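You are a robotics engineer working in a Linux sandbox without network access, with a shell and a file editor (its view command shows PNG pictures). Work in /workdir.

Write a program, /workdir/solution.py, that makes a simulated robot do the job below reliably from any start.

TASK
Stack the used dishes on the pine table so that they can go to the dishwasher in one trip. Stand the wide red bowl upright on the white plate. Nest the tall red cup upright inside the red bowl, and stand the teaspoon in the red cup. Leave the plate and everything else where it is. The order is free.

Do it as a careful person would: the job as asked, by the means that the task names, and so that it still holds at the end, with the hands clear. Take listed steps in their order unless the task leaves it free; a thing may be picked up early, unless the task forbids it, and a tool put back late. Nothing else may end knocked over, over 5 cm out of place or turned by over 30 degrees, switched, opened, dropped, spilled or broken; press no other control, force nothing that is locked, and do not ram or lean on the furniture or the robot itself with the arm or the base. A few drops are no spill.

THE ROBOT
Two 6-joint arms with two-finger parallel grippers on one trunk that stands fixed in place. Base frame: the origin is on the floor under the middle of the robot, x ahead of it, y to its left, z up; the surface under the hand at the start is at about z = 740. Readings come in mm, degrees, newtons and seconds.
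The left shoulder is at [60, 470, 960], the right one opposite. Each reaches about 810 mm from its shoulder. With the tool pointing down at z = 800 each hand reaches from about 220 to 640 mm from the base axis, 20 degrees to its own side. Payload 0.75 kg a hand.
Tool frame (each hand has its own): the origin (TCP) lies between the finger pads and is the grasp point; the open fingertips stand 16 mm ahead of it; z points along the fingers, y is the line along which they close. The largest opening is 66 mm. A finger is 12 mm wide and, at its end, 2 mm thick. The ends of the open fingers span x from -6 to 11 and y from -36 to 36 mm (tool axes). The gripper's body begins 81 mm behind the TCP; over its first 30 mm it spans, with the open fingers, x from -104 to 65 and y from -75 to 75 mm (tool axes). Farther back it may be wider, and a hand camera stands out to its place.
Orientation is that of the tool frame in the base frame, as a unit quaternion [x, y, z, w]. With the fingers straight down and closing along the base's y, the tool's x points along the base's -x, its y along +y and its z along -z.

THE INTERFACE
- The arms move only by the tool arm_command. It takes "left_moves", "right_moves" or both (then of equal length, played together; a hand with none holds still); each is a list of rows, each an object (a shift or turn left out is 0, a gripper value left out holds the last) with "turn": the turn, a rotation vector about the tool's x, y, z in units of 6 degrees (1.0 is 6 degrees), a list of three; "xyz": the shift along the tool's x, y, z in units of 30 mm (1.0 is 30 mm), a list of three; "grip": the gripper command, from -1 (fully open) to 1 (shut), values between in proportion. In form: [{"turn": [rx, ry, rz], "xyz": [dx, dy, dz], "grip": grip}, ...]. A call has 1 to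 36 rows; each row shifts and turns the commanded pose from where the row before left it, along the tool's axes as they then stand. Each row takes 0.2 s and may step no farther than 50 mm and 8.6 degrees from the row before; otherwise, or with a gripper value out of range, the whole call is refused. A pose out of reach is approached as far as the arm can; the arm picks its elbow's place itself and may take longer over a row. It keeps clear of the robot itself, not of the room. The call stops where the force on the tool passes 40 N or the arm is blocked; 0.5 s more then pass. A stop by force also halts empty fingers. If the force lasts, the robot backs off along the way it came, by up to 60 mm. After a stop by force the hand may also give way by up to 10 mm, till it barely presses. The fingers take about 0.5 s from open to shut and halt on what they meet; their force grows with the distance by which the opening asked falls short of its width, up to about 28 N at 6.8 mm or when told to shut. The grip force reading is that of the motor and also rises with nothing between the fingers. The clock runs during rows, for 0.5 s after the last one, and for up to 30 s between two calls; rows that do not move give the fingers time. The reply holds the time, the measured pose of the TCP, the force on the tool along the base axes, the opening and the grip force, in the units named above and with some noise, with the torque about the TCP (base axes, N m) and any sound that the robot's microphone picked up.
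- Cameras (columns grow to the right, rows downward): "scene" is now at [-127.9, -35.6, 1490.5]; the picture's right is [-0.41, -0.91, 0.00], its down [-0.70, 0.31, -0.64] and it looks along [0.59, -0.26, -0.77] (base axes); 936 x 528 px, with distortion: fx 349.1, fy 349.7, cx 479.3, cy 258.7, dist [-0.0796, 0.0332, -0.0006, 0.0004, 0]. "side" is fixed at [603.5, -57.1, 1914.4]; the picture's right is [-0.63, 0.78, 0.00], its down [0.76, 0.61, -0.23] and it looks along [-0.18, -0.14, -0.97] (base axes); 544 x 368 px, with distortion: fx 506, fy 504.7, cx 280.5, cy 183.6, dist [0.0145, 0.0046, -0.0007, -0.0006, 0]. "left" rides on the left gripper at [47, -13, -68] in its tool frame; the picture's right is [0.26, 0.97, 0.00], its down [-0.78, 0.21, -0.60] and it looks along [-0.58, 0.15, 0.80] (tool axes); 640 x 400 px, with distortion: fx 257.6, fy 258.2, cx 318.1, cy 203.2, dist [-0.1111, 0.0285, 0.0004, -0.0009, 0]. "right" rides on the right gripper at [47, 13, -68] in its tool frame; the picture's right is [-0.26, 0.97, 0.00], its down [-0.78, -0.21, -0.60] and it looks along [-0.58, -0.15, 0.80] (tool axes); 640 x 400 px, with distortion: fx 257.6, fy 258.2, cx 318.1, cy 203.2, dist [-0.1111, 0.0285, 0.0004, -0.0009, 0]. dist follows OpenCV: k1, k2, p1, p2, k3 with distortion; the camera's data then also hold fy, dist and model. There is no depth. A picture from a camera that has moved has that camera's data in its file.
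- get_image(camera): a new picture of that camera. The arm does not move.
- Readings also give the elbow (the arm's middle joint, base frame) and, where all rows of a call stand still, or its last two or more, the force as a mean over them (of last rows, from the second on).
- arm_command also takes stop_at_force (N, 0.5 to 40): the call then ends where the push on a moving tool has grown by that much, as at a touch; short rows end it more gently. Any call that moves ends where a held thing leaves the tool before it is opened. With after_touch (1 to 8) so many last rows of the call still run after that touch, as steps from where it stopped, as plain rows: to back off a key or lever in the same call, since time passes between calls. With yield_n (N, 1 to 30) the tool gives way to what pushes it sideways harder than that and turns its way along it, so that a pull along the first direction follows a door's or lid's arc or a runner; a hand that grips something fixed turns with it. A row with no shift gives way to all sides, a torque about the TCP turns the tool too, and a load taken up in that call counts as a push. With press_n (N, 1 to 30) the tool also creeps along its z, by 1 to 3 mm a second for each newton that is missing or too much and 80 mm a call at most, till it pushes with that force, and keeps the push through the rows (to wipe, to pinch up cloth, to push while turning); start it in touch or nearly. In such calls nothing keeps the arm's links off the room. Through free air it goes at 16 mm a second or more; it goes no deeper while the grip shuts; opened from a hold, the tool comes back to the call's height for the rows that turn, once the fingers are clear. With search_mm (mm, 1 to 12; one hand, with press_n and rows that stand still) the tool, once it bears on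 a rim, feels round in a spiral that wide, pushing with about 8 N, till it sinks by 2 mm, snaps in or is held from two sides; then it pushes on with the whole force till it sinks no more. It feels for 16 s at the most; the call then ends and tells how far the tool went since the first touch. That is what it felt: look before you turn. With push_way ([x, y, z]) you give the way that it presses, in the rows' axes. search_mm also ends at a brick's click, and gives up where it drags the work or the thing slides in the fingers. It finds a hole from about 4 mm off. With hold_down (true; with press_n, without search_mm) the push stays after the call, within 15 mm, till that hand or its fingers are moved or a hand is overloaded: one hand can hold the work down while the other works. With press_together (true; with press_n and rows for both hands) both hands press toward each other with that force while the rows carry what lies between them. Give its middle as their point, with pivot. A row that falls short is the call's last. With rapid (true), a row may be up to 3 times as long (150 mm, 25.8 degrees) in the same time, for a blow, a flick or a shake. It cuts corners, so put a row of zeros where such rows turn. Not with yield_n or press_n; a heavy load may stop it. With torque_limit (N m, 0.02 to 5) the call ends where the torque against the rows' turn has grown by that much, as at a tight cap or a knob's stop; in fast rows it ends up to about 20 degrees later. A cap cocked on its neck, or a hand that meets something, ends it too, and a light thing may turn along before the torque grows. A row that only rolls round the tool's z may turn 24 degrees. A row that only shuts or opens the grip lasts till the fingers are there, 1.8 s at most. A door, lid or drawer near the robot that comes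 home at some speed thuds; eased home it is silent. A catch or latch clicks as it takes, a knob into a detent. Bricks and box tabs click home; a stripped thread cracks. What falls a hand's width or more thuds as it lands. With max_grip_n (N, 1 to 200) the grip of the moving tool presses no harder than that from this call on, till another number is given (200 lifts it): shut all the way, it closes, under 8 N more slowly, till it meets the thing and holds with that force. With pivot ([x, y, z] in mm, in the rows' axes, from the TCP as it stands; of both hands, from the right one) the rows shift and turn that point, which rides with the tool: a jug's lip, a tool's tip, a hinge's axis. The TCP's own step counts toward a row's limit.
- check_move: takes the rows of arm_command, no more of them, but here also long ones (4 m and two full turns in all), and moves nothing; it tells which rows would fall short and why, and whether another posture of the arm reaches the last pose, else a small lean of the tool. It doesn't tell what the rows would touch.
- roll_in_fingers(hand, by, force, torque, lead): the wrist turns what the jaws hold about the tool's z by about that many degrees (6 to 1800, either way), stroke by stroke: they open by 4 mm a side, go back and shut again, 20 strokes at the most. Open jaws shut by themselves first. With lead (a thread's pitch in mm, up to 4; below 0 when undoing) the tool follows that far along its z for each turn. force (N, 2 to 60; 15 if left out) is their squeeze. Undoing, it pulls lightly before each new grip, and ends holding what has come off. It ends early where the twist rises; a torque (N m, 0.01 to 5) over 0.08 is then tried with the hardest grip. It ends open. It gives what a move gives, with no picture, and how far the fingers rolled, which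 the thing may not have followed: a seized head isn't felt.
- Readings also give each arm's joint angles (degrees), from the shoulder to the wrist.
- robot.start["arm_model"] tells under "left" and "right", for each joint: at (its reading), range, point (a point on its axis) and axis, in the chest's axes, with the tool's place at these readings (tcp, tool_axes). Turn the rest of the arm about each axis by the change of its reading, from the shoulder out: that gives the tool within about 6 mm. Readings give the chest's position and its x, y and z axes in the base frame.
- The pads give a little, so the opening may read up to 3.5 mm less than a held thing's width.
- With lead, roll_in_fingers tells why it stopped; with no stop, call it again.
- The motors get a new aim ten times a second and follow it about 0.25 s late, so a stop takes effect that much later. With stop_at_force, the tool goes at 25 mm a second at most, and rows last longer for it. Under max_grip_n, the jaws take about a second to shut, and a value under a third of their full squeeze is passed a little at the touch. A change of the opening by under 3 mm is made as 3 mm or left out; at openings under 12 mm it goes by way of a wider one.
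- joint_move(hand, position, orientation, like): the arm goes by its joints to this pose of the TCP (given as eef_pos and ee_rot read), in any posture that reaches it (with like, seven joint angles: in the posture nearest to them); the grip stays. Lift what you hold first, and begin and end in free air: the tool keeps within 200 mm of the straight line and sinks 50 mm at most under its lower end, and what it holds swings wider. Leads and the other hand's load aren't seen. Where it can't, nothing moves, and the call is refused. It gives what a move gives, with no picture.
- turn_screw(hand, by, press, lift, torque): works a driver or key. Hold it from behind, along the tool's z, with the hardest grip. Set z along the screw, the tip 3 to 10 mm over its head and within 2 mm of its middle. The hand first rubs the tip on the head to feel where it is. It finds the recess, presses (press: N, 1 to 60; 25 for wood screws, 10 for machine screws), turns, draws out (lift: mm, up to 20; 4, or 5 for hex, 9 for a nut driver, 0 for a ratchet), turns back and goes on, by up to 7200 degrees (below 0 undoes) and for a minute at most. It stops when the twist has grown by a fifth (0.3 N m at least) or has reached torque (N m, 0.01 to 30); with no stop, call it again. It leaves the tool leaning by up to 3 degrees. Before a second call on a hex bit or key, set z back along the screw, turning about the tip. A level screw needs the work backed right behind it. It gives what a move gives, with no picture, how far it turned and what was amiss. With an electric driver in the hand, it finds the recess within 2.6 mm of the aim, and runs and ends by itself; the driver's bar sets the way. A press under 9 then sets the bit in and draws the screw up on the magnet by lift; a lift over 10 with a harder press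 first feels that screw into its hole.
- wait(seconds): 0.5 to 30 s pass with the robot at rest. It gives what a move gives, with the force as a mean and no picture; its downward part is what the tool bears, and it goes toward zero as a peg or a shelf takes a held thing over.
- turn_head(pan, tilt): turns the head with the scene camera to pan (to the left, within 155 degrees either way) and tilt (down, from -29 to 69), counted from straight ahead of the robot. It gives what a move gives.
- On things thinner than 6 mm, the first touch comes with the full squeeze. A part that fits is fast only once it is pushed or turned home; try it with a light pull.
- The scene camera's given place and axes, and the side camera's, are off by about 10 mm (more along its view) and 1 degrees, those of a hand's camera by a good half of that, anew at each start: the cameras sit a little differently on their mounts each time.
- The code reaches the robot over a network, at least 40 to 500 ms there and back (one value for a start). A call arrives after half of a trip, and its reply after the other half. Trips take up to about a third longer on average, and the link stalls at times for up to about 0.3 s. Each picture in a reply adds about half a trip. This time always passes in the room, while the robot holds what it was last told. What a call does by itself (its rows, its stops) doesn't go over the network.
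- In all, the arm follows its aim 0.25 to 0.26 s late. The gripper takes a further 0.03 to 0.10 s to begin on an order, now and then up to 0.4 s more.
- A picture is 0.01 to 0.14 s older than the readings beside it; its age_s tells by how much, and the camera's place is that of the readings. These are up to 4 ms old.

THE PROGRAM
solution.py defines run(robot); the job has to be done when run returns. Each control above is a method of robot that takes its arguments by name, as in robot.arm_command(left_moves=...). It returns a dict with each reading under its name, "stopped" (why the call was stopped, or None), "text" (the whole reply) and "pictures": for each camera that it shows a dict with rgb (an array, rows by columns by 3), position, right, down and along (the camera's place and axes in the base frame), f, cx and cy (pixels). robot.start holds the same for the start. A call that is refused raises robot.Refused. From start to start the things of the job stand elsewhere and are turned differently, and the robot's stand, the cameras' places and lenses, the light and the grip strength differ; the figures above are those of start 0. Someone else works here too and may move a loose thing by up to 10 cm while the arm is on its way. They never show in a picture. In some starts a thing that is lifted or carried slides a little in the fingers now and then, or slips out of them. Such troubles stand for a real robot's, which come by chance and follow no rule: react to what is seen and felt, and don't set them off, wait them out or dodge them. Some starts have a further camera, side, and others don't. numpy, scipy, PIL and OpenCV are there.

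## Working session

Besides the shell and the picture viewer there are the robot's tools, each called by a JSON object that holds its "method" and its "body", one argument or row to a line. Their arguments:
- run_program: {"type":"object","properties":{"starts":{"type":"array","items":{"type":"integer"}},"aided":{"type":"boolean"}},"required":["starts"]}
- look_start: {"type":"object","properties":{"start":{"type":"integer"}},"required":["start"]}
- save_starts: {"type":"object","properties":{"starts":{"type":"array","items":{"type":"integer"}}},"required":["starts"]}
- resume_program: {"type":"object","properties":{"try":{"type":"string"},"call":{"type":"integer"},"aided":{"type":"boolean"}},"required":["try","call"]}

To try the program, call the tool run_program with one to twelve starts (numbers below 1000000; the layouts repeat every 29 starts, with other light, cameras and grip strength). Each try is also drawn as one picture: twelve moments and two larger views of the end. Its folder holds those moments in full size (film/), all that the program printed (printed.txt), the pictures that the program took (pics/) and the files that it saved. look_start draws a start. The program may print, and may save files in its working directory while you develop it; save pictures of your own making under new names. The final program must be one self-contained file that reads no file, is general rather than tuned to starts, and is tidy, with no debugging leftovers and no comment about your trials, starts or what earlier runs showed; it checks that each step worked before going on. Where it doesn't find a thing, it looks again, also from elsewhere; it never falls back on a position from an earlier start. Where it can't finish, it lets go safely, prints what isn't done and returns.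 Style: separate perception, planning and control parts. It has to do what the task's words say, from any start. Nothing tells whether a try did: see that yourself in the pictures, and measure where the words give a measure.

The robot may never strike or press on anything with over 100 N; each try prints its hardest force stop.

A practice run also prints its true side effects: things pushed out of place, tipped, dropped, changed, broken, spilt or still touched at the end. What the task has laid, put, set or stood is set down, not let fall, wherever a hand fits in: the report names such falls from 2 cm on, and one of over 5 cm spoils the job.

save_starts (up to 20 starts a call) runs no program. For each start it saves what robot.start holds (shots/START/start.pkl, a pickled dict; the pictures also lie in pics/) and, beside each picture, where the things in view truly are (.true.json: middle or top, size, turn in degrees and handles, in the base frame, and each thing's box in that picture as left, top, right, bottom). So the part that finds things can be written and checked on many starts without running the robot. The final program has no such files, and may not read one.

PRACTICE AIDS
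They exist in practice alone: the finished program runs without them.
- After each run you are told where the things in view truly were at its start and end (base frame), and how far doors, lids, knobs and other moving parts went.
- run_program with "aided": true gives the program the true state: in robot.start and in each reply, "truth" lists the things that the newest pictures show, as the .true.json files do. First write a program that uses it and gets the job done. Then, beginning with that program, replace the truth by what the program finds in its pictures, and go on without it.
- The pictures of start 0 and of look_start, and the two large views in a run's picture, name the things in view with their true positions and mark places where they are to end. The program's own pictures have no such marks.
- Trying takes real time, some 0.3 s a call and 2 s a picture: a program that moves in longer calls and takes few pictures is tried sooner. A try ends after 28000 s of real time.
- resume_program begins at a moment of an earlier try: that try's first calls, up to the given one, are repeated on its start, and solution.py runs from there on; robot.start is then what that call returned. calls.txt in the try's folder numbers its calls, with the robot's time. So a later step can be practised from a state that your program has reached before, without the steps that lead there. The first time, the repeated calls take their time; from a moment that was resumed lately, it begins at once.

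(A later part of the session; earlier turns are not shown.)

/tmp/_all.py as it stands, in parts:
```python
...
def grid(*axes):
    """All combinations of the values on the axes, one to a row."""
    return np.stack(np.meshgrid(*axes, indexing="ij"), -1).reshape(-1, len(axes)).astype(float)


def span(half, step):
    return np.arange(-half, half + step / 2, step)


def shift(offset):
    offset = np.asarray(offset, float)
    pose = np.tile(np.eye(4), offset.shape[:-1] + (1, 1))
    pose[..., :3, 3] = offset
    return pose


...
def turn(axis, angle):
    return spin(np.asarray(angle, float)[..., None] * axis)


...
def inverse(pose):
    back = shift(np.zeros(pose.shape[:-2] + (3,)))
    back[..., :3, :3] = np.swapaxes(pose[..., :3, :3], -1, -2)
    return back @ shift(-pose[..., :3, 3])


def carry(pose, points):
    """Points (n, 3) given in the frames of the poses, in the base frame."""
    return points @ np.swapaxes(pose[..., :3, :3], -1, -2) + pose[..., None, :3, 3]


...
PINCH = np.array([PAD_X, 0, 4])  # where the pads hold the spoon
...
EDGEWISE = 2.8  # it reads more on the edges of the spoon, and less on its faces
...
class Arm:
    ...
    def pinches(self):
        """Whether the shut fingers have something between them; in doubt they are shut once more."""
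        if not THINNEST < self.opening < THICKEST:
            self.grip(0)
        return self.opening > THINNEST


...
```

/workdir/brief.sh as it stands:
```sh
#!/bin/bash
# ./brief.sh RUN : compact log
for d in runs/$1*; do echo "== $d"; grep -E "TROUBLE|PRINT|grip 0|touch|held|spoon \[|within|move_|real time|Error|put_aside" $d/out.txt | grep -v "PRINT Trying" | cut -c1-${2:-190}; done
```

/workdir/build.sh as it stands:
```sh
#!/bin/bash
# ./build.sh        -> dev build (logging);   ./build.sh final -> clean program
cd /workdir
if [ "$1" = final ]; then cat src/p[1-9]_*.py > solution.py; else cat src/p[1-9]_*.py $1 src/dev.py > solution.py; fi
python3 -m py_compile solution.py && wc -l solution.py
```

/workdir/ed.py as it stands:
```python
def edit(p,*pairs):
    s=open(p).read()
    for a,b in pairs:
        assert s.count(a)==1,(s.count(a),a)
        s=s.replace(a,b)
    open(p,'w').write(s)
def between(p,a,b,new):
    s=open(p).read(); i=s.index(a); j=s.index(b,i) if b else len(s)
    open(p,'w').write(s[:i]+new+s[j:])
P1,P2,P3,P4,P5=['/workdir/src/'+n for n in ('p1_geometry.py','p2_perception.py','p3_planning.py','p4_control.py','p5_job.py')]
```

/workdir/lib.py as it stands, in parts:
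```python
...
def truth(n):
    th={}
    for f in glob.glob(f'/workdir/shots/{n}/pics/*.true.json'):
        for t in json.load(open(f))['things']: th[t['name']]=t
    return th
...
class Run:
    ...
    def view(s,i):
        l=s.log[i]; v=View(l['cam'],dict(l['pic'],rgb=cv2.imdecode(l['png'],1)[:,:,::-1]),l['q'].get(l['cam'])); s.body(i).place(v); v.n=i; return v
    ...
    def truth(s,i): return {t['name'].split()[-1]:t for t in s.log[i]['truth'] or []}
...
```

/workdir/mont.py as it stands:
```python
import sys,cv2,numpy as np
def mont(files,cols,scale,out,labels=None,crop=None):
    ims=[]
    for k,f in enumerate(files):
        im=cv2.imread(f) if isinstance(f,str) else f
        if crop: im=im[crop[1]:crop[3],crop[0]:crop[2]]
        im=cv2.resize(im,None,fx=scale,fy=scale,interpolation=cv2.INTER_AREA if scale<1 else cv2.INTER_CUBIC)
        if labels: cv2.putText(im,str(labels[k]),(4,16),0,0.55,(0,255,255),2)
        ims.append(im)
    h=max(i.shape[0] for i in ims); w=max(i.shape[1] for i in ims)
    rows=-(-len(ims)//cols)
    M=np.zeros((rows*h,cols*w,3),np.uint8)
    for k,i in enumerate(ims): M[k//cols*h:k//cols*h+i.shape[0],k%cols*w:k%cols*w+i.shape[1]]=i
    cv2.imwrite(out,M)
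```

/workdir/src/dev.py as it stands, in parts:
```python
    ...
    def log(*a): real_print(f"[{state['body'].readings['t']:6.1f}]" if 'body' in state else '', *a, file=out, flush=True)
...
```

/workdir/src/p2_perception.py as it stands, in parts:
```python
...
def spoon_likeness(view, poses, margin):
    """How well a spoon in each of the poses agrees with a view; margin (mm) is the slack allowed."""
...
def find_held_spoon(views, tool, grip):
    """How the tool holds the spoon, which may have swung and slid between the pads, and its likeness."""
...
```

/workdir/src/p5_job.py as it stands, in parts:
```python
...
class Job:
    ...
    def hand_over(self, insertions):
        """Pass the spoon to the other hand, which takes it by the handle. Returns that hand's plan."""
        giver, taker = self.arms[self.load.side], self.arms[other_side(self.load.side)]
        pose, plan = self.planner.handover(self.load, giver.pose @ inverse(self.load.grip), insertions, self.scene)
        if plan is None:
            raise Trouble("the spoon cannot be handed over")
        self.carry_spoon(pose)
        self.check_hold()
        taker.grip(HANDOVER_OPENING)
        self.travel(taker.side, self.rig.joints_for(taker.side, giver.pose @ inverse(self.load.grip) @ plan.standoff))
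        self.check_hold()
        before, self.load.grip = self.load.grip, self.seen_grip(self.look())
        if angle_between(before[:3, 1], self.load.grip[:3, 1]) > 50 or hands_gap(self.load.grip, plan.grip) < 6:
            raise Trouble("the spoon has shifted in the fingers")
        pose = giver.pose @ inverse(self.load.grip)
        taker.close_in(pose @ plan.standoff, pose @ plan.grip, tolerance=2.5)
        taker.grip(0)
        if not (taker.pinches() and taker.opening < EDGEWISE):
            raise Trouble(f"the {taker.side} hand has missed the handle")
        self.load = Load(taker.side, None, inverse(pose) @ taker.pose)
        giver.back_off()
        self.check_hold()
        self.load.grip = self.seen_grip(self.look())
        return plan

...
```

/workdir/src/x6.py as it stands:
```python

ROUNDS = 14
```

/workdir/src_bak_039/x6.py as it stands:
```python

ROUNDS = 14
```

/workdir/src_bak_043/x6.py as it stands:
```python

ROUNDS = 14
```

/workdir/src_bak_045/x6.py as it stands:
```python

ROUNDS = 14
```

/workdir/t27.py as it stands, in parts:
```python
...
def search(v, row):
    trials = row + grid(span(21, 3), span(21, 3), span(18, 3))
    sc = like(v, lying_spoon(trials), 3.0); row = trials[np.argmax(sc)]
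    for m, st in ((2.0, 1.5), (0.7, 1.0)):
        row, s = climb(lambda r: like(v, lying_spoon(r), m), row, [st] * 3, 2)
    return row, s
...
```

View /workdir/v/a.png

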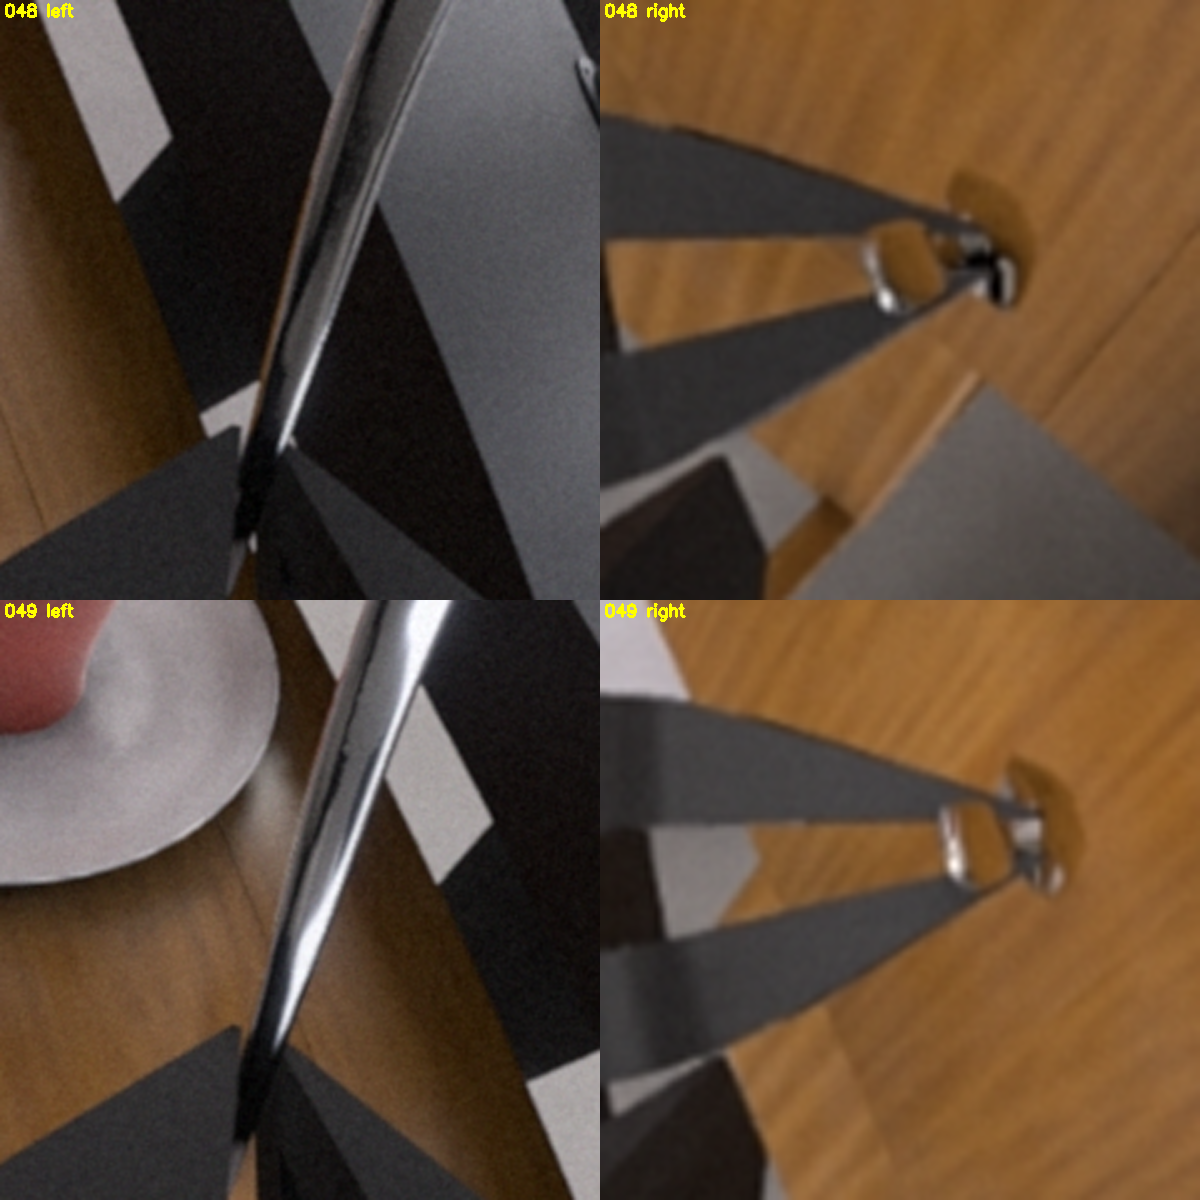

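```bash
cd /workdir && cat > e3.py <<'EOF'
from ed import *
edit(P5,('''        if not (taker.pinches() and taker.opening < EDGEWISE):
''','''        if not (taker.pinches() and taker.opening < 2 * EDGEWISE):  # while both hold it, it may sit askew
'''))
EOF
python3 e3.py; ./build.sh src/x6.py; cat > sum.sh <<'EOF'
#!/bin/bash
# ./sum.sh RUN : troubles only
for d in runs/$1*; do echo "== $d $(grep -E 'TROUBLE|Error' $d/out.txt | cut -c1-110 | tr '\n' ';')"; done
EOF
chmod +x sum.sh; df -h /workdir | tail -1
```

```text
2311 solution.py
/dev/vda        252G   14G   68G  17% /
```

{"method": "run_program", "body": {
  "starts": [178,179,180,181,182,183,184,185,186,187,188,189],
  "aided": true
}}

```text
start 178: the program ran to its end; ended at 253 s after 183 calls; force stops 0; side effects: none; picture: runs/050_start178/film.png
truly, at the start (base frame, mm): red bowl middle [489.0, 107.0, 785.0], turned 139.0 degrees; side plate middle [331.0, -159.0, 750.0], turned 99.0 degrees; red cup middle [629.0, -206.0, 813.0], turned 81.0 degrees; teaspoon middle [325.0, 164.0, 747.0], turned 133.0 degrees
truly, at the end (base frame, mm): red bowl middle [333.0, -162.0, 791.0], turned 143.0 degrees; side plate middle [331.0, -159.0, 750.0], turned 99.0 degrees; red cup middle [333.0, -163.0, 840.0], turned 86.0 degrees; teaspoon middle [339.0, -172.0, 838.0], turned 113.0 degrees
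Done: the bowl is on the plate, the cup in the bowl and the spoon in the cup.

start 179: the program ran to its end; ended at 208 s after 171 calls; force stops 0; side effects: none; picture: runs/050_start179/film.png
truly, at the start (base frame, mm): red bowl middle [531.0, -80.0, 785.0], turned 25.0 degrees; side plate middle [317.0, -145.0, 750.0], turned -86.0 degrees; red cup middle [481.0, -330.0, 813.0], turned -36.0 degrees; teaspoon middle [484.0, 187.0, 747.0], turned 12.0 degrees
truly, at the end (base frame, mm): red bowl middle [319.0, -145.0, 791.0], turned 35.0 degrees; side plate middle [317.0, -145.0, 750.0], turned -86.0 degrees; red cup middle [319.0, -144.0, 840.0], turned -41.0 degrees; teaspoon middle [334.0, -133.0, 838.0], turned -127.0 degrees
Done: the bowl is on the plate, the cup in the bowl and the spoon in the cup.

start 180: the program ran to its end; ended at 332 s after 246 calls; force stops 0; side effects: none; picture: runs/050_start180/film.png
truly, at the start (base frame, mm): red bowl middle [540.0, 51.0, 785.0], turned -143.0 degrees; side plate middle [288.0, -202.0, 750.0], turned 105.0 degrees; red cup middle [485.0, -192.0, 813.0], turned -59.0 degrees; teaspoon middle [276.0, 181.0, 747.0], turned -159.0 degrees
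truly, at the end (base frame, mm): red bowl middle [290.0, -206.0, 791.0], turned -141.0 degrees; side plate middle [288.0, -202.0, 750.0], turned 105.0 degrees; red cup middle [290.0, -206.0, 840.0], turned -56.0 degrees; teaspoon middle [287.0, -220.0, 839.0], turned 61.0 degrees
Trying again: the spoon has shifted in the fingers
Trying again: the left arm stopped: stopped in row 6 (left hand): the held thing left the tool; the commanded pose is now the measured one
Done: the bowl is on the plate, the cup in the bowl and the spoon in the cup.

start 181: the program ran to its end; ended at 240 s after 183 calls; force stops 0; side effects: none; picture: runs/050_start181/film.png
truly, at the start (base frame, mm): red bowl middle [589.0, -18.0, 785.0], turned -56.0 degrees; side plate middle [330.0, -145.0, 750.0], turned 85.0 degrees; red cup middle [524.0, -364.0, 813.0], turned -60.0 degrees; teaspoon middle [320.0, 210.0, 747.0], turned -62.0 degrees
truly, at the end (base frame, mm): red bowl middle [332.0, -144.0, 791.0], turned -9.0 degrees; side plate middle [330.0, -145.0, 750.0], turned 85.0 degrees; red cup middle [332.0, -144.0, 840.0], turned -59.0 degrees; teaspoon middle [333.0, -158.0, 839.0], turned 81.0 degrees
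Trying again: the spoon has moved
Done: the bowl is on the plate, the cup in the bowl and the spoon in the cup.

start 182: the program ran to its end; ended at 279 s after 179 calls; force stops 0; side effects: none; picture: runs/050_start182/film.png
truly, at the start (base frame, mm): red bowl middle [613.0, 156.0, 785.0], turned -160.0 degrees; side plate middle [361.0, -16.0, 750.0], turned -95.0 degrees; red cup middle [592.0, -277.0, 813.0], turned 63.0 degrees; teaspoon middle [349.0, 278.0, 747.0], turned 18.0 degrees
truly, at the end (base frame, mm): red bowl middle [362.0, -16.0, 791.0], turned -174.0 degrees; side plate middle [361.0, -16.0, 750.0], turned -95.0 degrees; red cup middle [363.0, -13.0, 839.0], turned 59.0 degrees; teaspoon middle [353.0, -12.0, 838.0], turned 51.0 degrees
Done: the bowl is on the plate, the cup in the bowl and the spoon in the cup.

start 183: the program ran to its end; ended at 285 s after 187 calls; force stops 0; side effects: none; picture: runs/050_start183/film.png
truly, at the start (base frame, mm): red bowl middle [572.0, -128.0, 785.0], turned 157.0 degrees; side plate middle [323.0, -171.0, 750.0], turned -37.0 degrees; red cup middle [341.0, -381.0, 813.0], turned -107.0 degrees; teaspoon middle [310.0, 73.0, 747.0], turned -143.0 degrees; sponge middle [655.0, 260.0, 756.0]
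truly, at the end (base frame, mm): red bowl middle [322.0, -171.0, 791.0], turned -142.0 degrees; side plate middle [323.0, -171.0, 750.0], turned -37.0 degrees; red cup middle [322.0, -171.0, 839.0], turned -113.0 degrees; teaspoon middle [319.0, -183.0, 839.0], turned 99.0 degrees
Trying again: the bowl has moved
Done: the bowl is on the plate, the cup in the bowl and the spoon in the cup.

start 184: the program ran to its end; ended at 257 s after 211 calls; force stops 0; side effects: none; picture: runs/050_start184/film.png
truly, at the start (base frame, mm): red bowl middle [586.0, -80.0, 785.0], turned -161.0 degrees; side plate middle [292.0, -60.0, 750.0], turned 121.0 degrees; red cup middle [476.0, -337.0, 813.0], turned -40.0 degrees; teaspoon middle [376.0, 142.0, 747.0], turned -9.0 degrees
truly, at the end (base frame, mm): red bowl middle [294.0, -57.0, 791.0], turned -107.0 degrees; side plate middle [292.0, -60.0, 750.0], turned 121.0 degrees; red cup middle [294.0, -57.0, 840.0], turned -35.0 degrees; teaspoon middle [291.0, -53.0, 840.0], turned -116.0 degrees
Trying again: the left arm stopped: stopped in row 6 (left hand): the held thing left the tool; the commanded pose is now the measured one
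Trying again: the spoon has moved
Done: the bowl is on the plate, the cup in the bowl and the spoon in the cup.

start 185: the program ran to its end; ended at 278 s after 232 calls; force stops 0; side effects: none; picture: runs/050_start185/film.png
truly, at the start (base frame, mm): red bowl middle [593.0, 54.0, 785.0], turned -41.0 degrees; side plate middle [287.0, 3.0, 750.0], turned -133.0 degrees; red cup middle [498.0, -161.0, 813.0], turned 52.0 degrees; teaspoon middle [377.0, 226.0, 747.0], turned -179.0 degrees
truly, at the end (base frame, mm): red bowl middle [288.0, -5.0, 791.0], turned -79.0 degrees; side plate middle [287.0, 3.0, 750.0], turned -133.0 degrees; red cup middle [288.0, -4.0, 840.0], turned 57.0 degrees; teaspoon middle [292.0, -17.0, 839.0], turned 125.0 degrees
Trying again: the left arm stopped: stopped in row 12 (left hand): the held thing left the tool; the commanded pose is now the measured one
Done: the bowl is on the plate, the cup in the bowl and the spoon in the cup.

start 186: the program ran to its end; ended at 211 s after 177 calls; force stops 0; side effects: none; picture: runs/050_start186/film.png
truly, at the start (base frame, mm): red bowl middle [650.0, -112.0, 785.0], turned 95.0 degrees; side plate middle [324.0, -283.0, 750.0], turned -180.0 degrees; red cup middle [570.0, -362.0, 813.0], turned -178.0 degrees; teaspoon middle [484.0, 59.0, 747.0], turned 106.0 degrees
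truly, at the end (base frame, mm): red bowl middle [322.0, -282.0, 791.0], turned 146.0 degrees; side plate middle [324.0, -283.0, 750.0], turned -180.0 degrees; red cup middle [322.0, -281.0, 840.0], turned 176.0 degrees; teaspoon middle [306.0, -273.0, 838.0], turned -30.0 degrees
Done: the bowl is on the plate, the cup in the bowl and the spoon in the cup.

start 187: the program ran to its end; ended at 369 s after 266 calls; force stops 0; side effects: none; picture: runs/050_start187/film.png
truly, at the start (base frame, mm): red bowl middle [663.0, -194.0, 785.0], turned -97.0 degrees; side plate middle [473.0, 6.0, 750.0], turned 85.0 degrees; red cup middle [354.0, -186.0, 813.0], turned -115.0 degrees; teaspoon middle [588.0, 218.0, 747.0], turned -54.0 degrees
truly, at the end (base frame, mm): red bowl middle [478.0, 5.0, 791.0], turned -96.0 degrees; side plate middle [473.0, 6.0, 750.0], turned 85.0 degrees; red cup middle [479.0, 8.0, 839.0], turned -100.0 degrees; teaspoon middle [484.0, 17.0, 837.0], turned -89.0 degrees
Trying again: the spoon does not lie as it seemed to
Trying again: no hand can take the spoon
Trying again: the right hand has missed the handle
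Trying again: the left arm stopped: stopped in row 7 (left hand): the held thing left the tool; the commanded pose is now the measured one
Done: the bowl is on the plate, the cup in the bowl and the spoon in the cup.

start 188: the program ran to its end; ended at 291 s after 176 calls; force stops 0; side effects: none; picture: runs/050_start188/film.png
truly, at the start (base frame, mm): red bowl middle [651.0, 154.0, 785.0], turned 88.0 degrees; side plate middle [321.0, 52.0, 750.0], turned 170.0 degrees; red cup middle [577.0, -198.0, 813.0], turned 86.0 degrees; teaspoon middle [391.0, 343.0, 747.0], turned -81.0 degrees
truly, at the end (base frame, mm): red bowl middle [323.0, 51.0, 791.0], turned 69.0 degrees; side plate middle [321.0, 52.0, 750.0], turned 170.0 degrees; red cup middle [323.0, 51.0, 840.0], turned 85.0 degrees; teaspoon middle [337.0, 52.0, 839.0], turned 175.0 degrees
Done: the bowl is on the plate, the cup in the bowl and the spoon in the cup.

start 189: the program ran to its end; ended at 228 s after 183 calls; force stops 0; side effects: none; picture: runs/050_start189/film.png
truly, at the start (base frame, mm): red bowl middle [620.0, -105.0, 785.0], turned 158.0 degrees; side plate middle [335.0, -316.0, 750.0], turned -176.0 degrees; red cup middle [652.0, -294.0, 813.0], turned 133.0 degrees; teaspoon middle [477.0, 43.0, 747.0], turned 148.0 degrees
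truly, at the end (base frame, mm): red bowl middle [335.0, -316.0, 791.0], turned 102.0 degrees; side plate middle [335.0, -316.0, 750.0], turned -176.0 degrees; red cup middle [334.0, -316.0, 840.0], turned 138.0 degrees; teaspoon middle [345.0, -325.0, 839.0], turned 145.0 degrees
Trying again: the bowl has moved
Done: the bowl is on the plate, the cup in the bowl and the spoon in the cup.
```

```bash
cd /workdir && for s in 187 180; do ./brief.sh 050_start$s 175 | awk '/move_spoon/{on=1} on||/==/' ; done
```

```text
== runs/050_start187
[ 146.2] move_spoon
[ 155.4]    spoon ['l48'] 0.00 [561.  186.8 747. ] yaw -60 z 742 err[-6.  19.8  0. ] T(-63.0, 18, [736.0, 759.0])
[ 155.4] TROUBLE the spoon does not lie as it seemed to
[ 159.5]    spoon ['s49', 'l50', 'r51'] 0.61 [444.8 -11.8 756.5] yaw -97 z 749 err[-112.2 -145.8    9.5] T(-67.0, 13, [737.0, 758.0])
[ 159.5] move_spoon
[ 159.5] TROUBLE no hand can take the spoon
[ 159.5]    spoon ['s52', 'l53', 'r54'] 0.58 [557.  130.1 747. ] yaw -65 z 742 err[-0.  -3.9  0. ] T(-67.0, 13, [737.0, 758.0])
[ 159.5] move_spoon
[ 173.2]    spoon ['l55'] 0.58 [558.7 131.4 747. ] yaw -64 z 742 err[ 1.7 -2.6  0. ] T(-67.0, 13, [737.0, 758.0])
[ 178.2]    spoon ['l56'] 0.57 [558.7 131.9 747. ] yaw -64 z 742 err[ 1.7 -2.1  0. ] T(-67.0, 13, [737.0, 758.0])
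[ 183.7]    touch [555.6 132.4 761.8] [-11.4, 8.7, 9.7] tips 740.5
[ 185.8]    left grip 0 -> 2.1 22.0 [555.  132.1 761.6] F [-2.3, 0.5, 2.3]
[ 187.5]    held ['s57', 'l58', 'r59'] 0.38 [549.3 134.1 764. ] yaw -71 z 753 err[ 2.3 -3.9 -1. ] T(-72.0, 73, [745.0, 785.0]) change [-0.2  0.   2. ] hold [65.2 -7.3  8.6]
[ 187.5]    held ['s57', 'l58', 'r59'] 0.26 [555.5 137.5 767.5] yaw -54 z 754 err[ 8.5 -0.5  2.5] T(-72.0, 73, [745.0, 785.0]) change [0. 0. 0.] hold [64.7  5.8 11.6]
[ 205.7]    held ['s60', 'l61', 'r62'] 0.38 [ 327.  -165.3  898. ] yaw 120 z 842 err[-24.   39.7  11. ] T(-52.0, 91, [841.0, 933.0]) change [-0.1 -0.   1. ] hold [65.2 -7.3  8
[ 205.7]    held ['s60', 'l61', 'r62'] 0.31 [ 321.2 -167.9  899.3] yaw 141 z 844 err[-29.8  37.1  12.3] T(-52.0, 91, [841.0, 933.0]) change [ 0.1 -5.  -0.5] hold [64.9  5.8 10
[ 215.2]    right grip 0 -> 0.0 16.9 [ 348.2 -190.9  941.7] F [9.2, 1.0, -7.1]
[ 216.0]    right grip 0 -> 0.0 17.3 [ 348.2 -190.9  942.3] F [9.3, 1.1, -6.8]
[ 216.0] TROUBLE the right hand has missed the handle
[ 219.9] put_aside
[ 233.0] TROUBLE the left arm stopped: stopped in row 7 (left hand): the held thing left the tool; the commanded pose is now the measured one
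[ 233.0] put_aside
[ 245.6]    touch [ 329.3 -145.7  753.7] [-11.7, 23.8, 9.6] tips 738.1
[ 261.8]    spoon ['s63', 'l64', 'r65'] 1.30 [ 349.3 -141.2  747. ] yaw -54 z 742 err[-0.7 -3.2  0. ] T(-56.0, 13, [737.0, 758.0])
[ 261.8] move_spoon
[ 269.9]    spoon ['r66'] 0.58 [ 350.  -138.9  747. ] yaw -53 z 742 err[ 0.  -0.9  0. ] T(-56.0, 13, [737.0, 758.0])
[ 274.7]    spoon ['r67'] 0.53 [ 351.  -139.9  747. ] yaw -52 z 742 err[ 1.  -1.9  0. ] T(-56.0, 13, [737.0, 758.0])
[ 281.9]    touch [ 344.9 -132.5  756.7] [-2.2, -2.2, 12.4] tips 739.6
[ 284.1]    right grip 0 -> 5.1 22.0 [ 345.  -132.5  756.8] F [-2.3, -0.1, 5.3]
[ 296.0]    held ['s68', 'l69', 'r70'] 0.81 [ 292.2 -199.2  862.4] yaw -89 z 832 err[ 0.2 -2.2  0.4] T(-92.0, 65, [820.0, 904.0]) change [ 0.  -0.5  0. ] hold [67.   1.5 12.2]
[ 296.0]    held ['s68', 'l69', 'r70'] 0.68 [ 294.1 -200.6  861.4] yaw -83 z 831 err[ 2.1 -3.6 -0.6] T(-92.0, 65, [820.0, 904.0]) change [ -0.  -10.5  -1.5] hold [65.9 -0.   2
[ 305.2]    left grip 0 -> 1.8 22.9 [ 285.2 -154.9  883. ] F [-4.2, 14.2, 2.5]
[ 308.5]    held ['s71', 'l72', 'r73'] 0.39 [ 292.9 -199.2  862.2] yaw -89 z 832 err[-0.1 -1.2  2.2] T(-92.0, 50, [817.0, 904.0]) change [-0.  -0.   0.5] hold [21.5  0.2  3.1]
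[ 308.5]    held ['s71', 'l72', 'r73'] 0.41 [ 293.4 -199.2  862.2] yaw -81 z 836 err[ 0.4 -1.2  2.2] T(-92.0, 50, [817.0, 904.0]) change [0. 0. 0.] hold [21.6  0.5  2. ]
[ 321.2]    held ['s74', 'r76'] 0.22 [483.5  -1.5 987. ] yaw 91 z 917 err[ 0.5 -3.5  0. ] T(89.0, 99, [916.0, 1058.0]) change [ 0.1  4.  -1. ] hold [21.5 -8.8  3.6]
[ 321.2]    held ['s74', 'r76'] 0.24 [481.9   1.3 989.5] yaw 151 z 920 err[-1.1 -0.7  2.5] T(89.0, 99, [916.0, 1058.0]) change [ 0.  -6.5  0. ] hold [23.7  5.   1.5]
[ 326.7]    held ['s77', 'r79'] 0.34 [ 485.1    4.9 1011.6] yaw 66 z 942 err[-0.9 -1.1 -0.4] T(83.0, 97, [941.0, 1083.0]) change [ 0.   5.5 -0.5] hold [21.5 -5.   3.1]
[ 326.7]    held ['s77', 'r79'] 0.34 [ 483.4    0.7 1011.6] yaw -118 z 942 err[-2.6 -5.3 -0.4] T(83.0, 97, [941.0, 1083.0]) change [0. 0. 0.] hold [21.7  5.   1.5]
[ 332.8]    held ['s80', 'r82'] 0.38 [ 481.9   -2.2 1013.3] yaw 109 z 943 err[-0.1 -1.2  0.3] T(144.0, 91, [943.0, 1084.0]) change [0. 5. 0.] hold [21.5 -5.8  3.6]
[ 332.8]    held ['s80', 'r82'] 0.34 [ 482.6   -1.2 1012.2] yaw -127 z 942 err[ 0.6 -0.2 -0.8] T(144.0, 91, [943.0, 1084.0]) change [-0.1 -7.   0.5] hold [20.7  6.5  1.5]
[ 358.6]    spoon ['s83', 'l84', 'r85'] 0.63 [431.9 -12.3 758.8] yaw 78 z 754 err[-52.1 -29.3 -78.2] T(-89.0, 74, [767.0, 907.0])
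[ 369.4]    within ['l87'] 0.33 off axis 11
[ 369.4] PRINT Done: the bowl is on the plate, the cup in the bowl and the spoon in the cup.
[ 369.4] real time 937 pictures 88
== runs/050_start180
[ 134.4] move_spoon
[ 143.3]    spoon ['l48'] 0.72 [279.1 185.  747. ] yaw -158 z 742 err[3.1 4.  0. ] T(-159.0, 0, [740.0, 754.0])
[ 147.0]    spoon ['l49'] 0.71 [279.9 185.3 747. ] yaw -159 z 742 err[3.9 4.3 0. ] T(-159.0, 0, [740.0, 754.0])
[ 152.2]    touch [288.2 189.2 757.8] [-4.4, 4.8, 11.4] tips 741.8
[ 154.2]    left grip 0 -> 5.3 32.8 [287.8 189.7 758.2] F [-4.7, 5.5, 0.1]
[ 167.1]    held ['s50', 'l51', 'r52'] 0.33 [290.   42.2 914.5] yaw 118 z 874 err[-17.   36.2  11.5] T(-61.0, 147, [859.0, 947.0]) change [-0.  13.5 -1.5] hold [64.  0. 15.]
[ 167.1]    held ['s50', 'l51', 'r52'] 0.15 [287.3  45.8 929.8] yaw 119 z 924 err[-19.7  39.8  26.8] T(-61.0, 147, [859.0, 947.0]) change [0.  6.  1.5] hold [65.8  0.5 12.3]
[ 167.1] TROUBLE the spoon has shifted in the fingers
[ 167.1] put_aside
[ 179.9]    touch [295.4 151.5 757.8] [-0.5, 2.7, 11.4] tips 742.1
[ 193.4]    spoon ['s53', 'l54', 'r55'] 1.63 [306.  102.8 747. ] yaw -68 z 742 err[2.  1.8 0. ] T(-67.0, 18, [736.0, 759.0])
[ 193.4] move_spoon
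[ 201.8]    spoon ['l56'] 0.58 [305.8 106.3 747. ] yaw -67 z 742 err[1.8 5.3 0. ] T(-67.0, 18, [736.0, 759.0])
[ 205.5]    spoon ['l57'] 0.59 [306.  104.8 747. ] yaw -69 z 742 err[2.  3.8 0. ] T(-67.0, 18, [736.0, 759.0])
[ 211.1]    touch [304.3 108.9 757.9] [-9.1, 11.7, 9.7] tips 741.8
[ 213.2]    left grip 0 -> 5.3 32.8 [304.  108.8 757.5] F [-1.8, 3.5, 1.8]
[ 217.7] TROUBLE the left arm stopped: stopped in row 6 (left hand): the held thing left the tool; the commanded pose is now the measured one
[ 217.7] put_aside
[ 224.8]    touch [329.5 120.2 757.8] [2.1, -2.4, 8.8] tips 741.7
[ 236.8]    spoon ['s58', 'l59', 'r60'] 1.06 [250.2 164.7 747. ] yaw -34 z 742 err[4.2 0.7 0. ] T(-33.0, 18, [736.0, 759.0])
[ 236.8] move_spoon
[ 245.7]    spoon ['l61'] 0.58 [246.7 168.7 747. ] yaw -33 z 742 err[0.7 4.7 0. ] T(-33.0, 18, [736.0, 759.0])
[ 250.2]    spoon ['l62'] 0.63 [247.4 168.  747. ] yaw -34 z 742 err[1.4 4.  0. ] T(-33.0, 18, [736.0, 759.0])
[ 255.4]    touch [246.  168.9 757.2] [-7.1, 13.0, 13.8] tips 742.0
[ 257.5]    left grip 0 -> 5.3 33.5 [245.7 167.7 757.4] F [-1.5, 3.3, 2.5]
[ 273.3]    held ['s63', 'l64', 'r65'] 0.62 [329.2 127.6 887.9] yaw 59 z 836 err[2.2 2.6 1.9] T(64.0, 55, [824.0, 948.0]) change [0. 0. 0.] hold [62.  -0.5 13.7]
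[ 273.3]    held ['s63', 'l64', 'r65'] 0.46 [330.9 129.4 894.1] yaw 59 z 839 err[3.9 4.4 8.1] T(64.0, 55, [824.0, 948.0]) change [ -0.  -18.    0.5] hold [65.1 -0.   6.1]
[ 282.2]    right grip 0 -> 2.0 33.4 [312.2  93.1 924.9] F [-4.0, -10.9, 2.1]
[ 286.0]    held ['s66', 'l67', 'r68'] 0.98 [329.9 128.6 886. ] yaw 59 z 835 err[1.9 2.6 1. ] T(62.0, 51, [826.0, 945.0]) change [ 0.  -0.5 -0. ] hold [20.  -1.2  3. ]
[ 286.0]    held ['s66', 'l67', 'r68'] 0.73 [329.2 127.7 887.8] yaw 61 z 842 err[1.2 1.7 2.8] T(62.0, 51, [826.0, 945.0]) change [ 0.1  0.  -1. ] hold [22.1  0.4  2.2]
[ 298.4]    held ['s69', 'l70'] 0.37 [ 296.3 -201.2 1009.7] yaw -140 z 940 err[3.3 4.8 3.7] T(-154.0, 97, [935.0, 1076.0]) change [-0.  2.  0.] hold [21.  -1.2  3. ]
[ 298.4]    held ['s69', 'l70'] 0.29 [ 301.4 -204.6 1008.9] yaw -1 z 939 err[8.4 1.4 2.9] T(-154.0, 97, [935.0, 1076.0]) change [-0.4  1.   5. ] hold [20.1 -0.3  2. ]
[ 323.8]    spoon ['s72', 'l73', 'r74'] 0.42 [627.4 225.9 747. ] yaw -102 z 742 err[340.4 445.9 -92. ] T(61.0, 81, [769.0, 909.0])
[ 332.1]    within ['r76'] 0.3 off axis 8
[ 332.1] PRINT Done: the bowl is on the plate, the cup in the bowl and the spoon in the cup.
[ 332.1] real time 846 pictures 77
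```

```bash
cd /workdir && for s in 181 184 185; do ./brief.sh 050_start$s 175 | grep -B4 -A4 -E "TROUBLE|==" | head -30; done
```

```text
== runs/050_start181
[  28.5]    spoon ['s7', 'l8', 'r9'] 1.43 [315.8 212.8 747. ] yaw -61 z 742 err[-4.2  2.8  0. ] T(-62.0, 0, [740.0, 754.0])
[  28.5] move_dish bowl
[  44.7]    right grip 0 -> 3.2 32.8 [548.4 -56.3 812.6] F [-16.5, -15.9, 1.9]
[  62.6]    touch [ 332.  -197.   820.9] [4.4, 0.4, 5.5] tips 804.9
--
[ 122.4]    spoon ['s45', 'l46', 'r47'] 1.16 [313.2 211.3 747. ] yaw -61 z 742 err[-6.8  1.3  0. ] T(-62.0, 0, [740.0, 754.0])
[ 122.4] move_spoon
[ 130.7]    spoon ['l48'] 0.67 [312.5 209.8 747. ] yaw -61 z 742 err[-7.5 -0.2  0. ] T(-62.0, 0, [740.0, 754.0])
[ 134.5]    spoon ['l49'] 0.00 [317.  215.8 747. ] yaw -58 z 742 err[-64.   77.8   0. ] T(-59.0, 13, [737.0, 758.0])
[ 134.5] TROUBLE the spoon has moved
[ 139.3]    spoon ['s50', 'l51', 'r52'] 0.93 [375.1 139.  747. ] yaw -57 z 742 err[-5.9  1.   0. ] T(-59.0, 13, [737.0, 758.0])
[ 139.3] move_spoon
[ 148.3]    spoon ['l53'] 0.69 [373.9 139.  747. ] yaw -58 z 742 err[-7.1  1.   0. ] T(-59.0, 13, [737.0, 758.0])
[ 153.2]    spoon ['l54'] 0.66 [373.9 138.3 747. ] yaw -58 z 742 err[-7.1  0.3  0. ] T(-59.0, 13, [737.0, 758.0])
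== runs/050_start184
[  27.4]    spoon ['s7', 'l8', 'r9'] 1.32 [377.1 141.  747. ] yaw -10 z 742 err[ 1.1 -1.   0. ] T(-9.0, 0, [740.0, 754.0])
[  27.4] move_dish bowl
[  40.8]    right grip 0 -> 3.0 33.2 [ 548.6 -124.1  812.8] F [-11.1, -8.3, 3.1]
[  56.2]    touch [ 306.  -111.   820.9] [0.0, -1.6, 8.8] tips 804.8
--
[ 119.5]    spoon ['l48'] 0.69 [375.1 142.  747. ] yaw -10 z 742 err[-0.9  0.   0. ] T(-9.0, 0, [740.0, 754.0])
[ 123.9]    spoon ['l49'] 0.66 [375.1 143.  747. ] yaw -9 z 742 err[-0.9  1.   0. ] T(-9.0, 0, [740.0, 754.0])
[ 128.0]    touch [364.3 144.8 757.3] [-1.9, 3.6, 13.3] tips 741.2
[ 129.9]    left grip 0 -> 5.3 33.1 [364.8 145.7 756.9] F [5.8, -5.6, 7.5]
[ 134.4] TROUBLE the left arm stopped: stopped in row 6 (left hand): the held thing left the tool; the commanded pose is now the measured one
[ 134.4] put_aside
[ 141.0]    touch [400.4 159.  756.8] [-6.8, 5.5, 9.7] tips 740.8
[ 153.1]    spoon ['s50', 'l51', 'r52'] 1.14 [333.9 150.7 747. ] yaw -19 z 742 err[-1.1 -0.3  0. ] T(-20.0, 13, [737.0, 758.0])
[ 153.1] move_spoon
[ 161.7]    spoon ['l53'] 0.64 [348.9 147.  747. ] yaw -19 z 742 err[-28.1  14.    0. ] T(-19.0, 13, [737.0, 758.0])
[ 165.0]    spoon ['l54'] 0.00 [355.4 140.7 747. ] yaw -17 z 742 err[-32.6  11.7   0. ] T(-19.0, 13, [737.0, 758.0])
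[ 165.0] TROUBLE the spoon has moved
[ 170.5]    spoon ['s55', 'l56', 'r57'] 1.06 [387.6 127.6 747. ] yaw -18 z 742 err[-0.4 -1.4  0. ] T(-19.0, 13, [737.0, 758.0])
[ 170.5] move_spoon
[ 179.2]    spoon ['l58'] 0.62 [386.1 129.6 747. ] yaw -18 z 742 err[-1.9  0.6  0. ] T(-19.0, 13, [737.0, 758.0])
[ 182.6]    spoon ['l59'] 0.60 [389.6 129.3 747. ] yaw -18 z 742 err[1.6 0.3 0. ] T(-19.0, 13, [737.0, 758.0])
== runs/050_start185
[  29.1]    spoon ['s7', 'l8', 'r9'] 1.13 [373.5 226.2 747. ] yaw -179 z 742 err[-3.5  0.2  0. ] T(-179.0, 0, [740.0, 754.0])
[  29.1] move_dish bowl
[  46.3]    left grip 0 -> 3.2 28.2 [553.1  92.3 812. ] F [-17.0, 12.8, 1.7]
[  64.4]    touch [283.7  54.5 816.8] [0.3, 2.2, 10.5] tips 800.6
--
[ 140.0]    spoon ['l48'] 0.66 [376.9 227.  747. ] yaw -179 z 742 err[-0.1  1.   0. ] T(-179.0, 0, [740.0, 754.0])
[ 143.7]    spoon ['l49'] 0.72 [377.4 227.  747. ] yaw -179 z 742 err[0.4 1.  0. ] T(-179.0, 0, [740.0, 754.0])
[ 149.4]    touch [388.4 226.5 758.9] [-9.8, 6.5, 13.1] tips 742.9
[ 151.4]    left grip 0 -> 5.5 29.1 [388.4 227.7 758.9] F [-5.7, 4.4, 3.6]
[ 157.4] TROUBLE the left arm stopped: stopped in row 12 (left hand): the held thing left the tool; the commanded pose is now the measured one
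[ 157.4] put_aside
[ 165.0]    touch [494.9 150.8 758.3] [-6.4, 5.9, 12.3] tips 742.3
[ 177.3]    spoon ['s50', 'l51', 'r52'] 1.08 [399.5 180.  747. ] yaw 154 z 742 err[-3.5  1.   0. ] T(156.0, 18, [736.0, 759.0])
[ 177.3] move_spoon
```

```bash
cd /workdir && cat > t76.py <<'EOF'
from lib import *
import re
def wide(views,tool,grip):
    along=inverse(grip)[:3,0]
    swing,slide=grid(np.arange(-180,180,4),span(60,6)).T
    poses=shift(PINCH)@turn(Y,swing)@shift(slide[:,None]*along-PINCH)@inverse(grip)
    sc=sum(spoon_likeness(v,tool@poses,4.0) for v in views)
    out=[]
    for k in np.argsort(-sc):
        if all(abs((swing[k]-s+180)%360-180)>20 or abs(slide[k]-d)>15 for s,d,*_ in out):
            g,s=find_held_spoon(views,tool,inverse(poses[k])); out.append((swing[k],slide[k],g,s))
        if len(out)==3: break
    return max(out,key=lambda o:o[3])
sel=sys.argv[1:]
for d in sorted(glob.glob('runs/0[345]*/out.txt')):
    if not any(d[5:].startswith(s) for s in sel): continue
    L=open(d).read().split('\n'); r=None; seen=set()
    for i,l in enumerate(L):
        m=re.search(r"   held (\[.*?\]) ([-\d.]+)",l)
        if not m or m.group(1) in seen: continue
        seen.add(m.group(1)); idx=[int(x[1:]) for x in eval(m.group(1))]
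        if len(idx)<3: continue
        r=r or Run(d.split('/')[1])
        views=[r.view(k) for k in idx]; tool=r.log[idx[0]]['tool']; g=r.log[idx[0]]['grip']
        best=max(float(m2.group(2)) for m2 in (re.search(r"   held (\[.*?\]) ([-\d.]+)",x) for x in L[i:i+2]) if m2 and m2.group(1)==m.group(1))
        t0=time.time(); sw,sl,gg,s=wide(views,tool,g)
        t=r.truth(idx[-1]).get('teaspoon') or r.truth(idx[0]).get('teaspoon'); p=tool@inverse(gg)
        e=np.linalg.norm(carry(p,np.array([[70,0,7.]]))[0]-t['centre']) if t else -1
        print(d.split('/')[1],idx[0],f'narrow {best:.2f} wide {s:.2f} swing {sw} slide {sl} err {e:.0f} hold {carry(g,PINCH[None])[0,0]:.0f} {time.time()-t0:.1f}s', '<<<' if s>best+.08 else '',flush=True)
EOF
python3 t76.py 050 044
```

```text
044_start166 50 narrow 0.24 wide 0.52 swing 96.0 slide -60.0 err 91 hold 64 1.5s <<<
044_start166 58 narrow 0.60 wide 0.72 swing 88.0 slide -6.0 err 11 hold 65 1.5s <<<
044_start166 61 narrow 0.84 wide 0.55 swing 0.0 slide -6.0 err 8 hold 21 1.5s 
044_start167 53 narrow 0.72 wide 0.74 swing -80.0 slide -18.0 err 22 hold 65 1.5s 
044_start167 56 narrow 0.77 wide 0.69 swing 8.0 slide 36.0 err 32 hold 22 1.5s 
044_start168 50 narrow 0.63 wide 0.79 swing 28.0 slide -36.0 err 35 hold 65 1.5s <<<
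044_start168 53 narrow 0.87 wide 0.83 swing 0.0 slide 0.0 err 5 hold 22 1.5s 
044_start169 50 narrow 0.79 wide 0.84 swing -172.0 slide 6.0 err 19 hold 65 1.5s 
044_start169 53 narrow 0.95 wide 0.87 swing 0.0 slide -6.0 err 8 hold 21 1.5s 
044_start170 50 narrow 0.65 wide 0.74 swing 100.0 slide -60.0 err 61 hold 65 1.5s <<<
044_start170 53 narrow 0.82 wide 0.85 swing 0.0 slide -6.0 err 4 hold 22 1.6s 
044_start171 57 narrow 0.50 wide 0.65 swing -32.0 slide 12.0 err 15 hold 65 1.6s <<<
044_start171 60 narrow 0.51 wide 0.56 swing 160.0 slide -36.0 err 25 hold 65 1.6s 
044_start171 63 narrow 0.59 wide 0.57 swing 112.0 slide 6.0 err 88 hold 21 1.6s 
044_start172 50 narrow 0.95 wide 0.88 swing 8.0 slide -12.0 err 13 hold 65 1.6s 
044_start172 53 narrow 1.24 wide 0.96 swing -4.0 slide 0.0 err 5 hold 20 1.6s 
044_start173 50 narrow 0.81 wide 0.86 swing 0.0 slide -24.0 err 20 hold 66 1.6s 
044_start173 53 narrow 1.07 wide 1.00 swing 0.0 slide -6.0 err 5 hold 23 1.6s 
044_start174 50 narrow 1.10 wide 0.93 swing -4.0 slide 0.0 err 3 hold 65 1.6s 
044_start174 53 narrow 1.10 wide 1.05 swing 0.0 slide 0.0 err 4 hold 22 1.6s 
044_start175 69 narrow 0.95 wide 0.79 swing 80.0 slide -54.0 err 59 hold 65 1.6s 
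044_start175 77 narrow 1.29 wide 1.01 swing 0.0 slide 0.0 err 6 hold 65 1.6s 
044_start175 80 narrow 1.22 wide 0.87 swing 0.0 slide 6.0 err 11 hold 22 1.5s 
044_start176 50 narrow 0.60 wide 0.68 swing 8.0 slide -60.0 err 58 hold 65 1.5s 
044_start176 53 narrow 0.54 wide 0.61 swing -12.0 slide -48.0 err 48 hold 22 1.5s 
044_start177 55 narrow 0.85 wide 0.83 swing 12.0 slide -36.0 err 42 hold 65 1.5s 
044_start177 58 narrow 0.89 wide 0.89 swing 0.0 slide 0.0 err 4 hold 21 1.5s 
050_start178 50 narrow 0.99 wide 0.87 swing -16.0 slide 0.0 err 6 hold 65 1.5s 
050_start178 53 narrow 1.05 wide 0.97 swing 0.0 slide -6.0 err 3 hold 21 1.5s 
050_start179 50 narrow 0.62 wide 0.69 swing -96.0 slide -60.0 err 66 hold 65 1.5s 
050_start179 53 narrow 0.68 wide 0.65 swing 140.0 slide -42.0 err 53 hold 22 1.5s 
050_start180 50 narrow 0.33 wide 0.75 swing -144.0 slide 30.0 err 10 hold 65 1.5s <<<
050_start180 63 narrow 0.62 wide 0.77 swing 120.0 slide -60.0 err 65 hold 65 1.5s <<<
050_start180 66 narrow 0.98 wide 0.73 swing 0.0 slide 0.0 err 3 hold 22 1.5s 
050_start181 55 narrow 0.84 wide 0.86 swing -4.0 slide -24.0 err 33 hold 65 1.5s 
050_start181 58 narrow 0.81 wide 0.79 swing 0.0 slide 0.0 err 12 hold 22 1.5s 
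050_start182 50 narrow 0.72 wide 0.68 swing 124.0 slide 60.0 err 76 hold 65 1.5s 
050_start182 53 narrow 0.85 wide 0.64 swing -4.0 slide -6.0 err 4 hold 22 1.6s 
050_start183 55 narrow 0.85 wide 0.74 swing -168.0 slide 0.0 err 12 hold 65 1.6s 
050_start183 58 narrow 0.94 wide 0.86 swing 0.0 slide -6.0 err 8 hold 23 1.5s 
050_start184 60 narrow 0.56 wide 0.77 swing 96.0 slide 12.0 err 25 hold 65 1.5s <<<
050_start184 63 narrow 0.61 wide 0.58 swing 0.0 slide -12.0 err 10 hold 21 1.6s 
050_start185 55 narrow 0.70 wide 0.64 swing 92.0 slide 54.0 err 74 hold 65 1.5s 
050_start185 58 narrow 1.10 wide 0.71 swing 168.0 slide -24.0 err 70 hold 22 1.5s 
050_start185 61 narrow 0.63 wide 0.53 swing 132.0 slide -36.0 err 54 hold 23 1.6s 
050_start185 67 narrow 0.66 wide 0.54 swing 132.0 slide -36.0 err 56 hold 23 1.6s 
050_start185 73 narrow 0.70 wide 0.53 swing -164.0 slide -48.0 err 44 hold 23 1.5s 
050_start186 50 narrow 0.70 wide 0.59 swing -16.0 slide 24.0 err 11 hold 65 1.6s 
050_start186 53 narrow 1.18 wide 0.86 swing 0.0 slide -6.0 err 10 hold 23 1.6s 
050_start187 57 narrow 0.38 wide 0.47 swing 60.0 slide -60.0 err 60 hold 65 1.6s <<<
050_start187 60 narrow 0.38 wide 0.58 swing 52.0 slide 0.0 err 46 hold 65 1.6s <<<
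050_start187 68 narrow 0.81 wide 0.69 swing -16.0 slide 6.0 err 14 hold 65 1.6s 
050_start187 71 narrow 0.41 wide 0.58 swing -168.0 slide 54.0 err 152 hold 22 1.6s <<<
050_start188 50 narrow 0.76 wide 0.71 swing 0.0 slide -12.0 err 13 hold 65 1.6s 
050_start188 53 narrow 0.92 wide 0.75 swing 0.0 slide -6.0 err 10 hold 22 1.6s 
050_start189 55 narrow 0.86 wide 0.63 swing 0.0 slide -12.0 err 21 hold 65 1.6s 
050_start189 58 narrow 1.34 wide 0.83 swing 0.0 slide 6.0 err 4 hold 24 1.7s 
```

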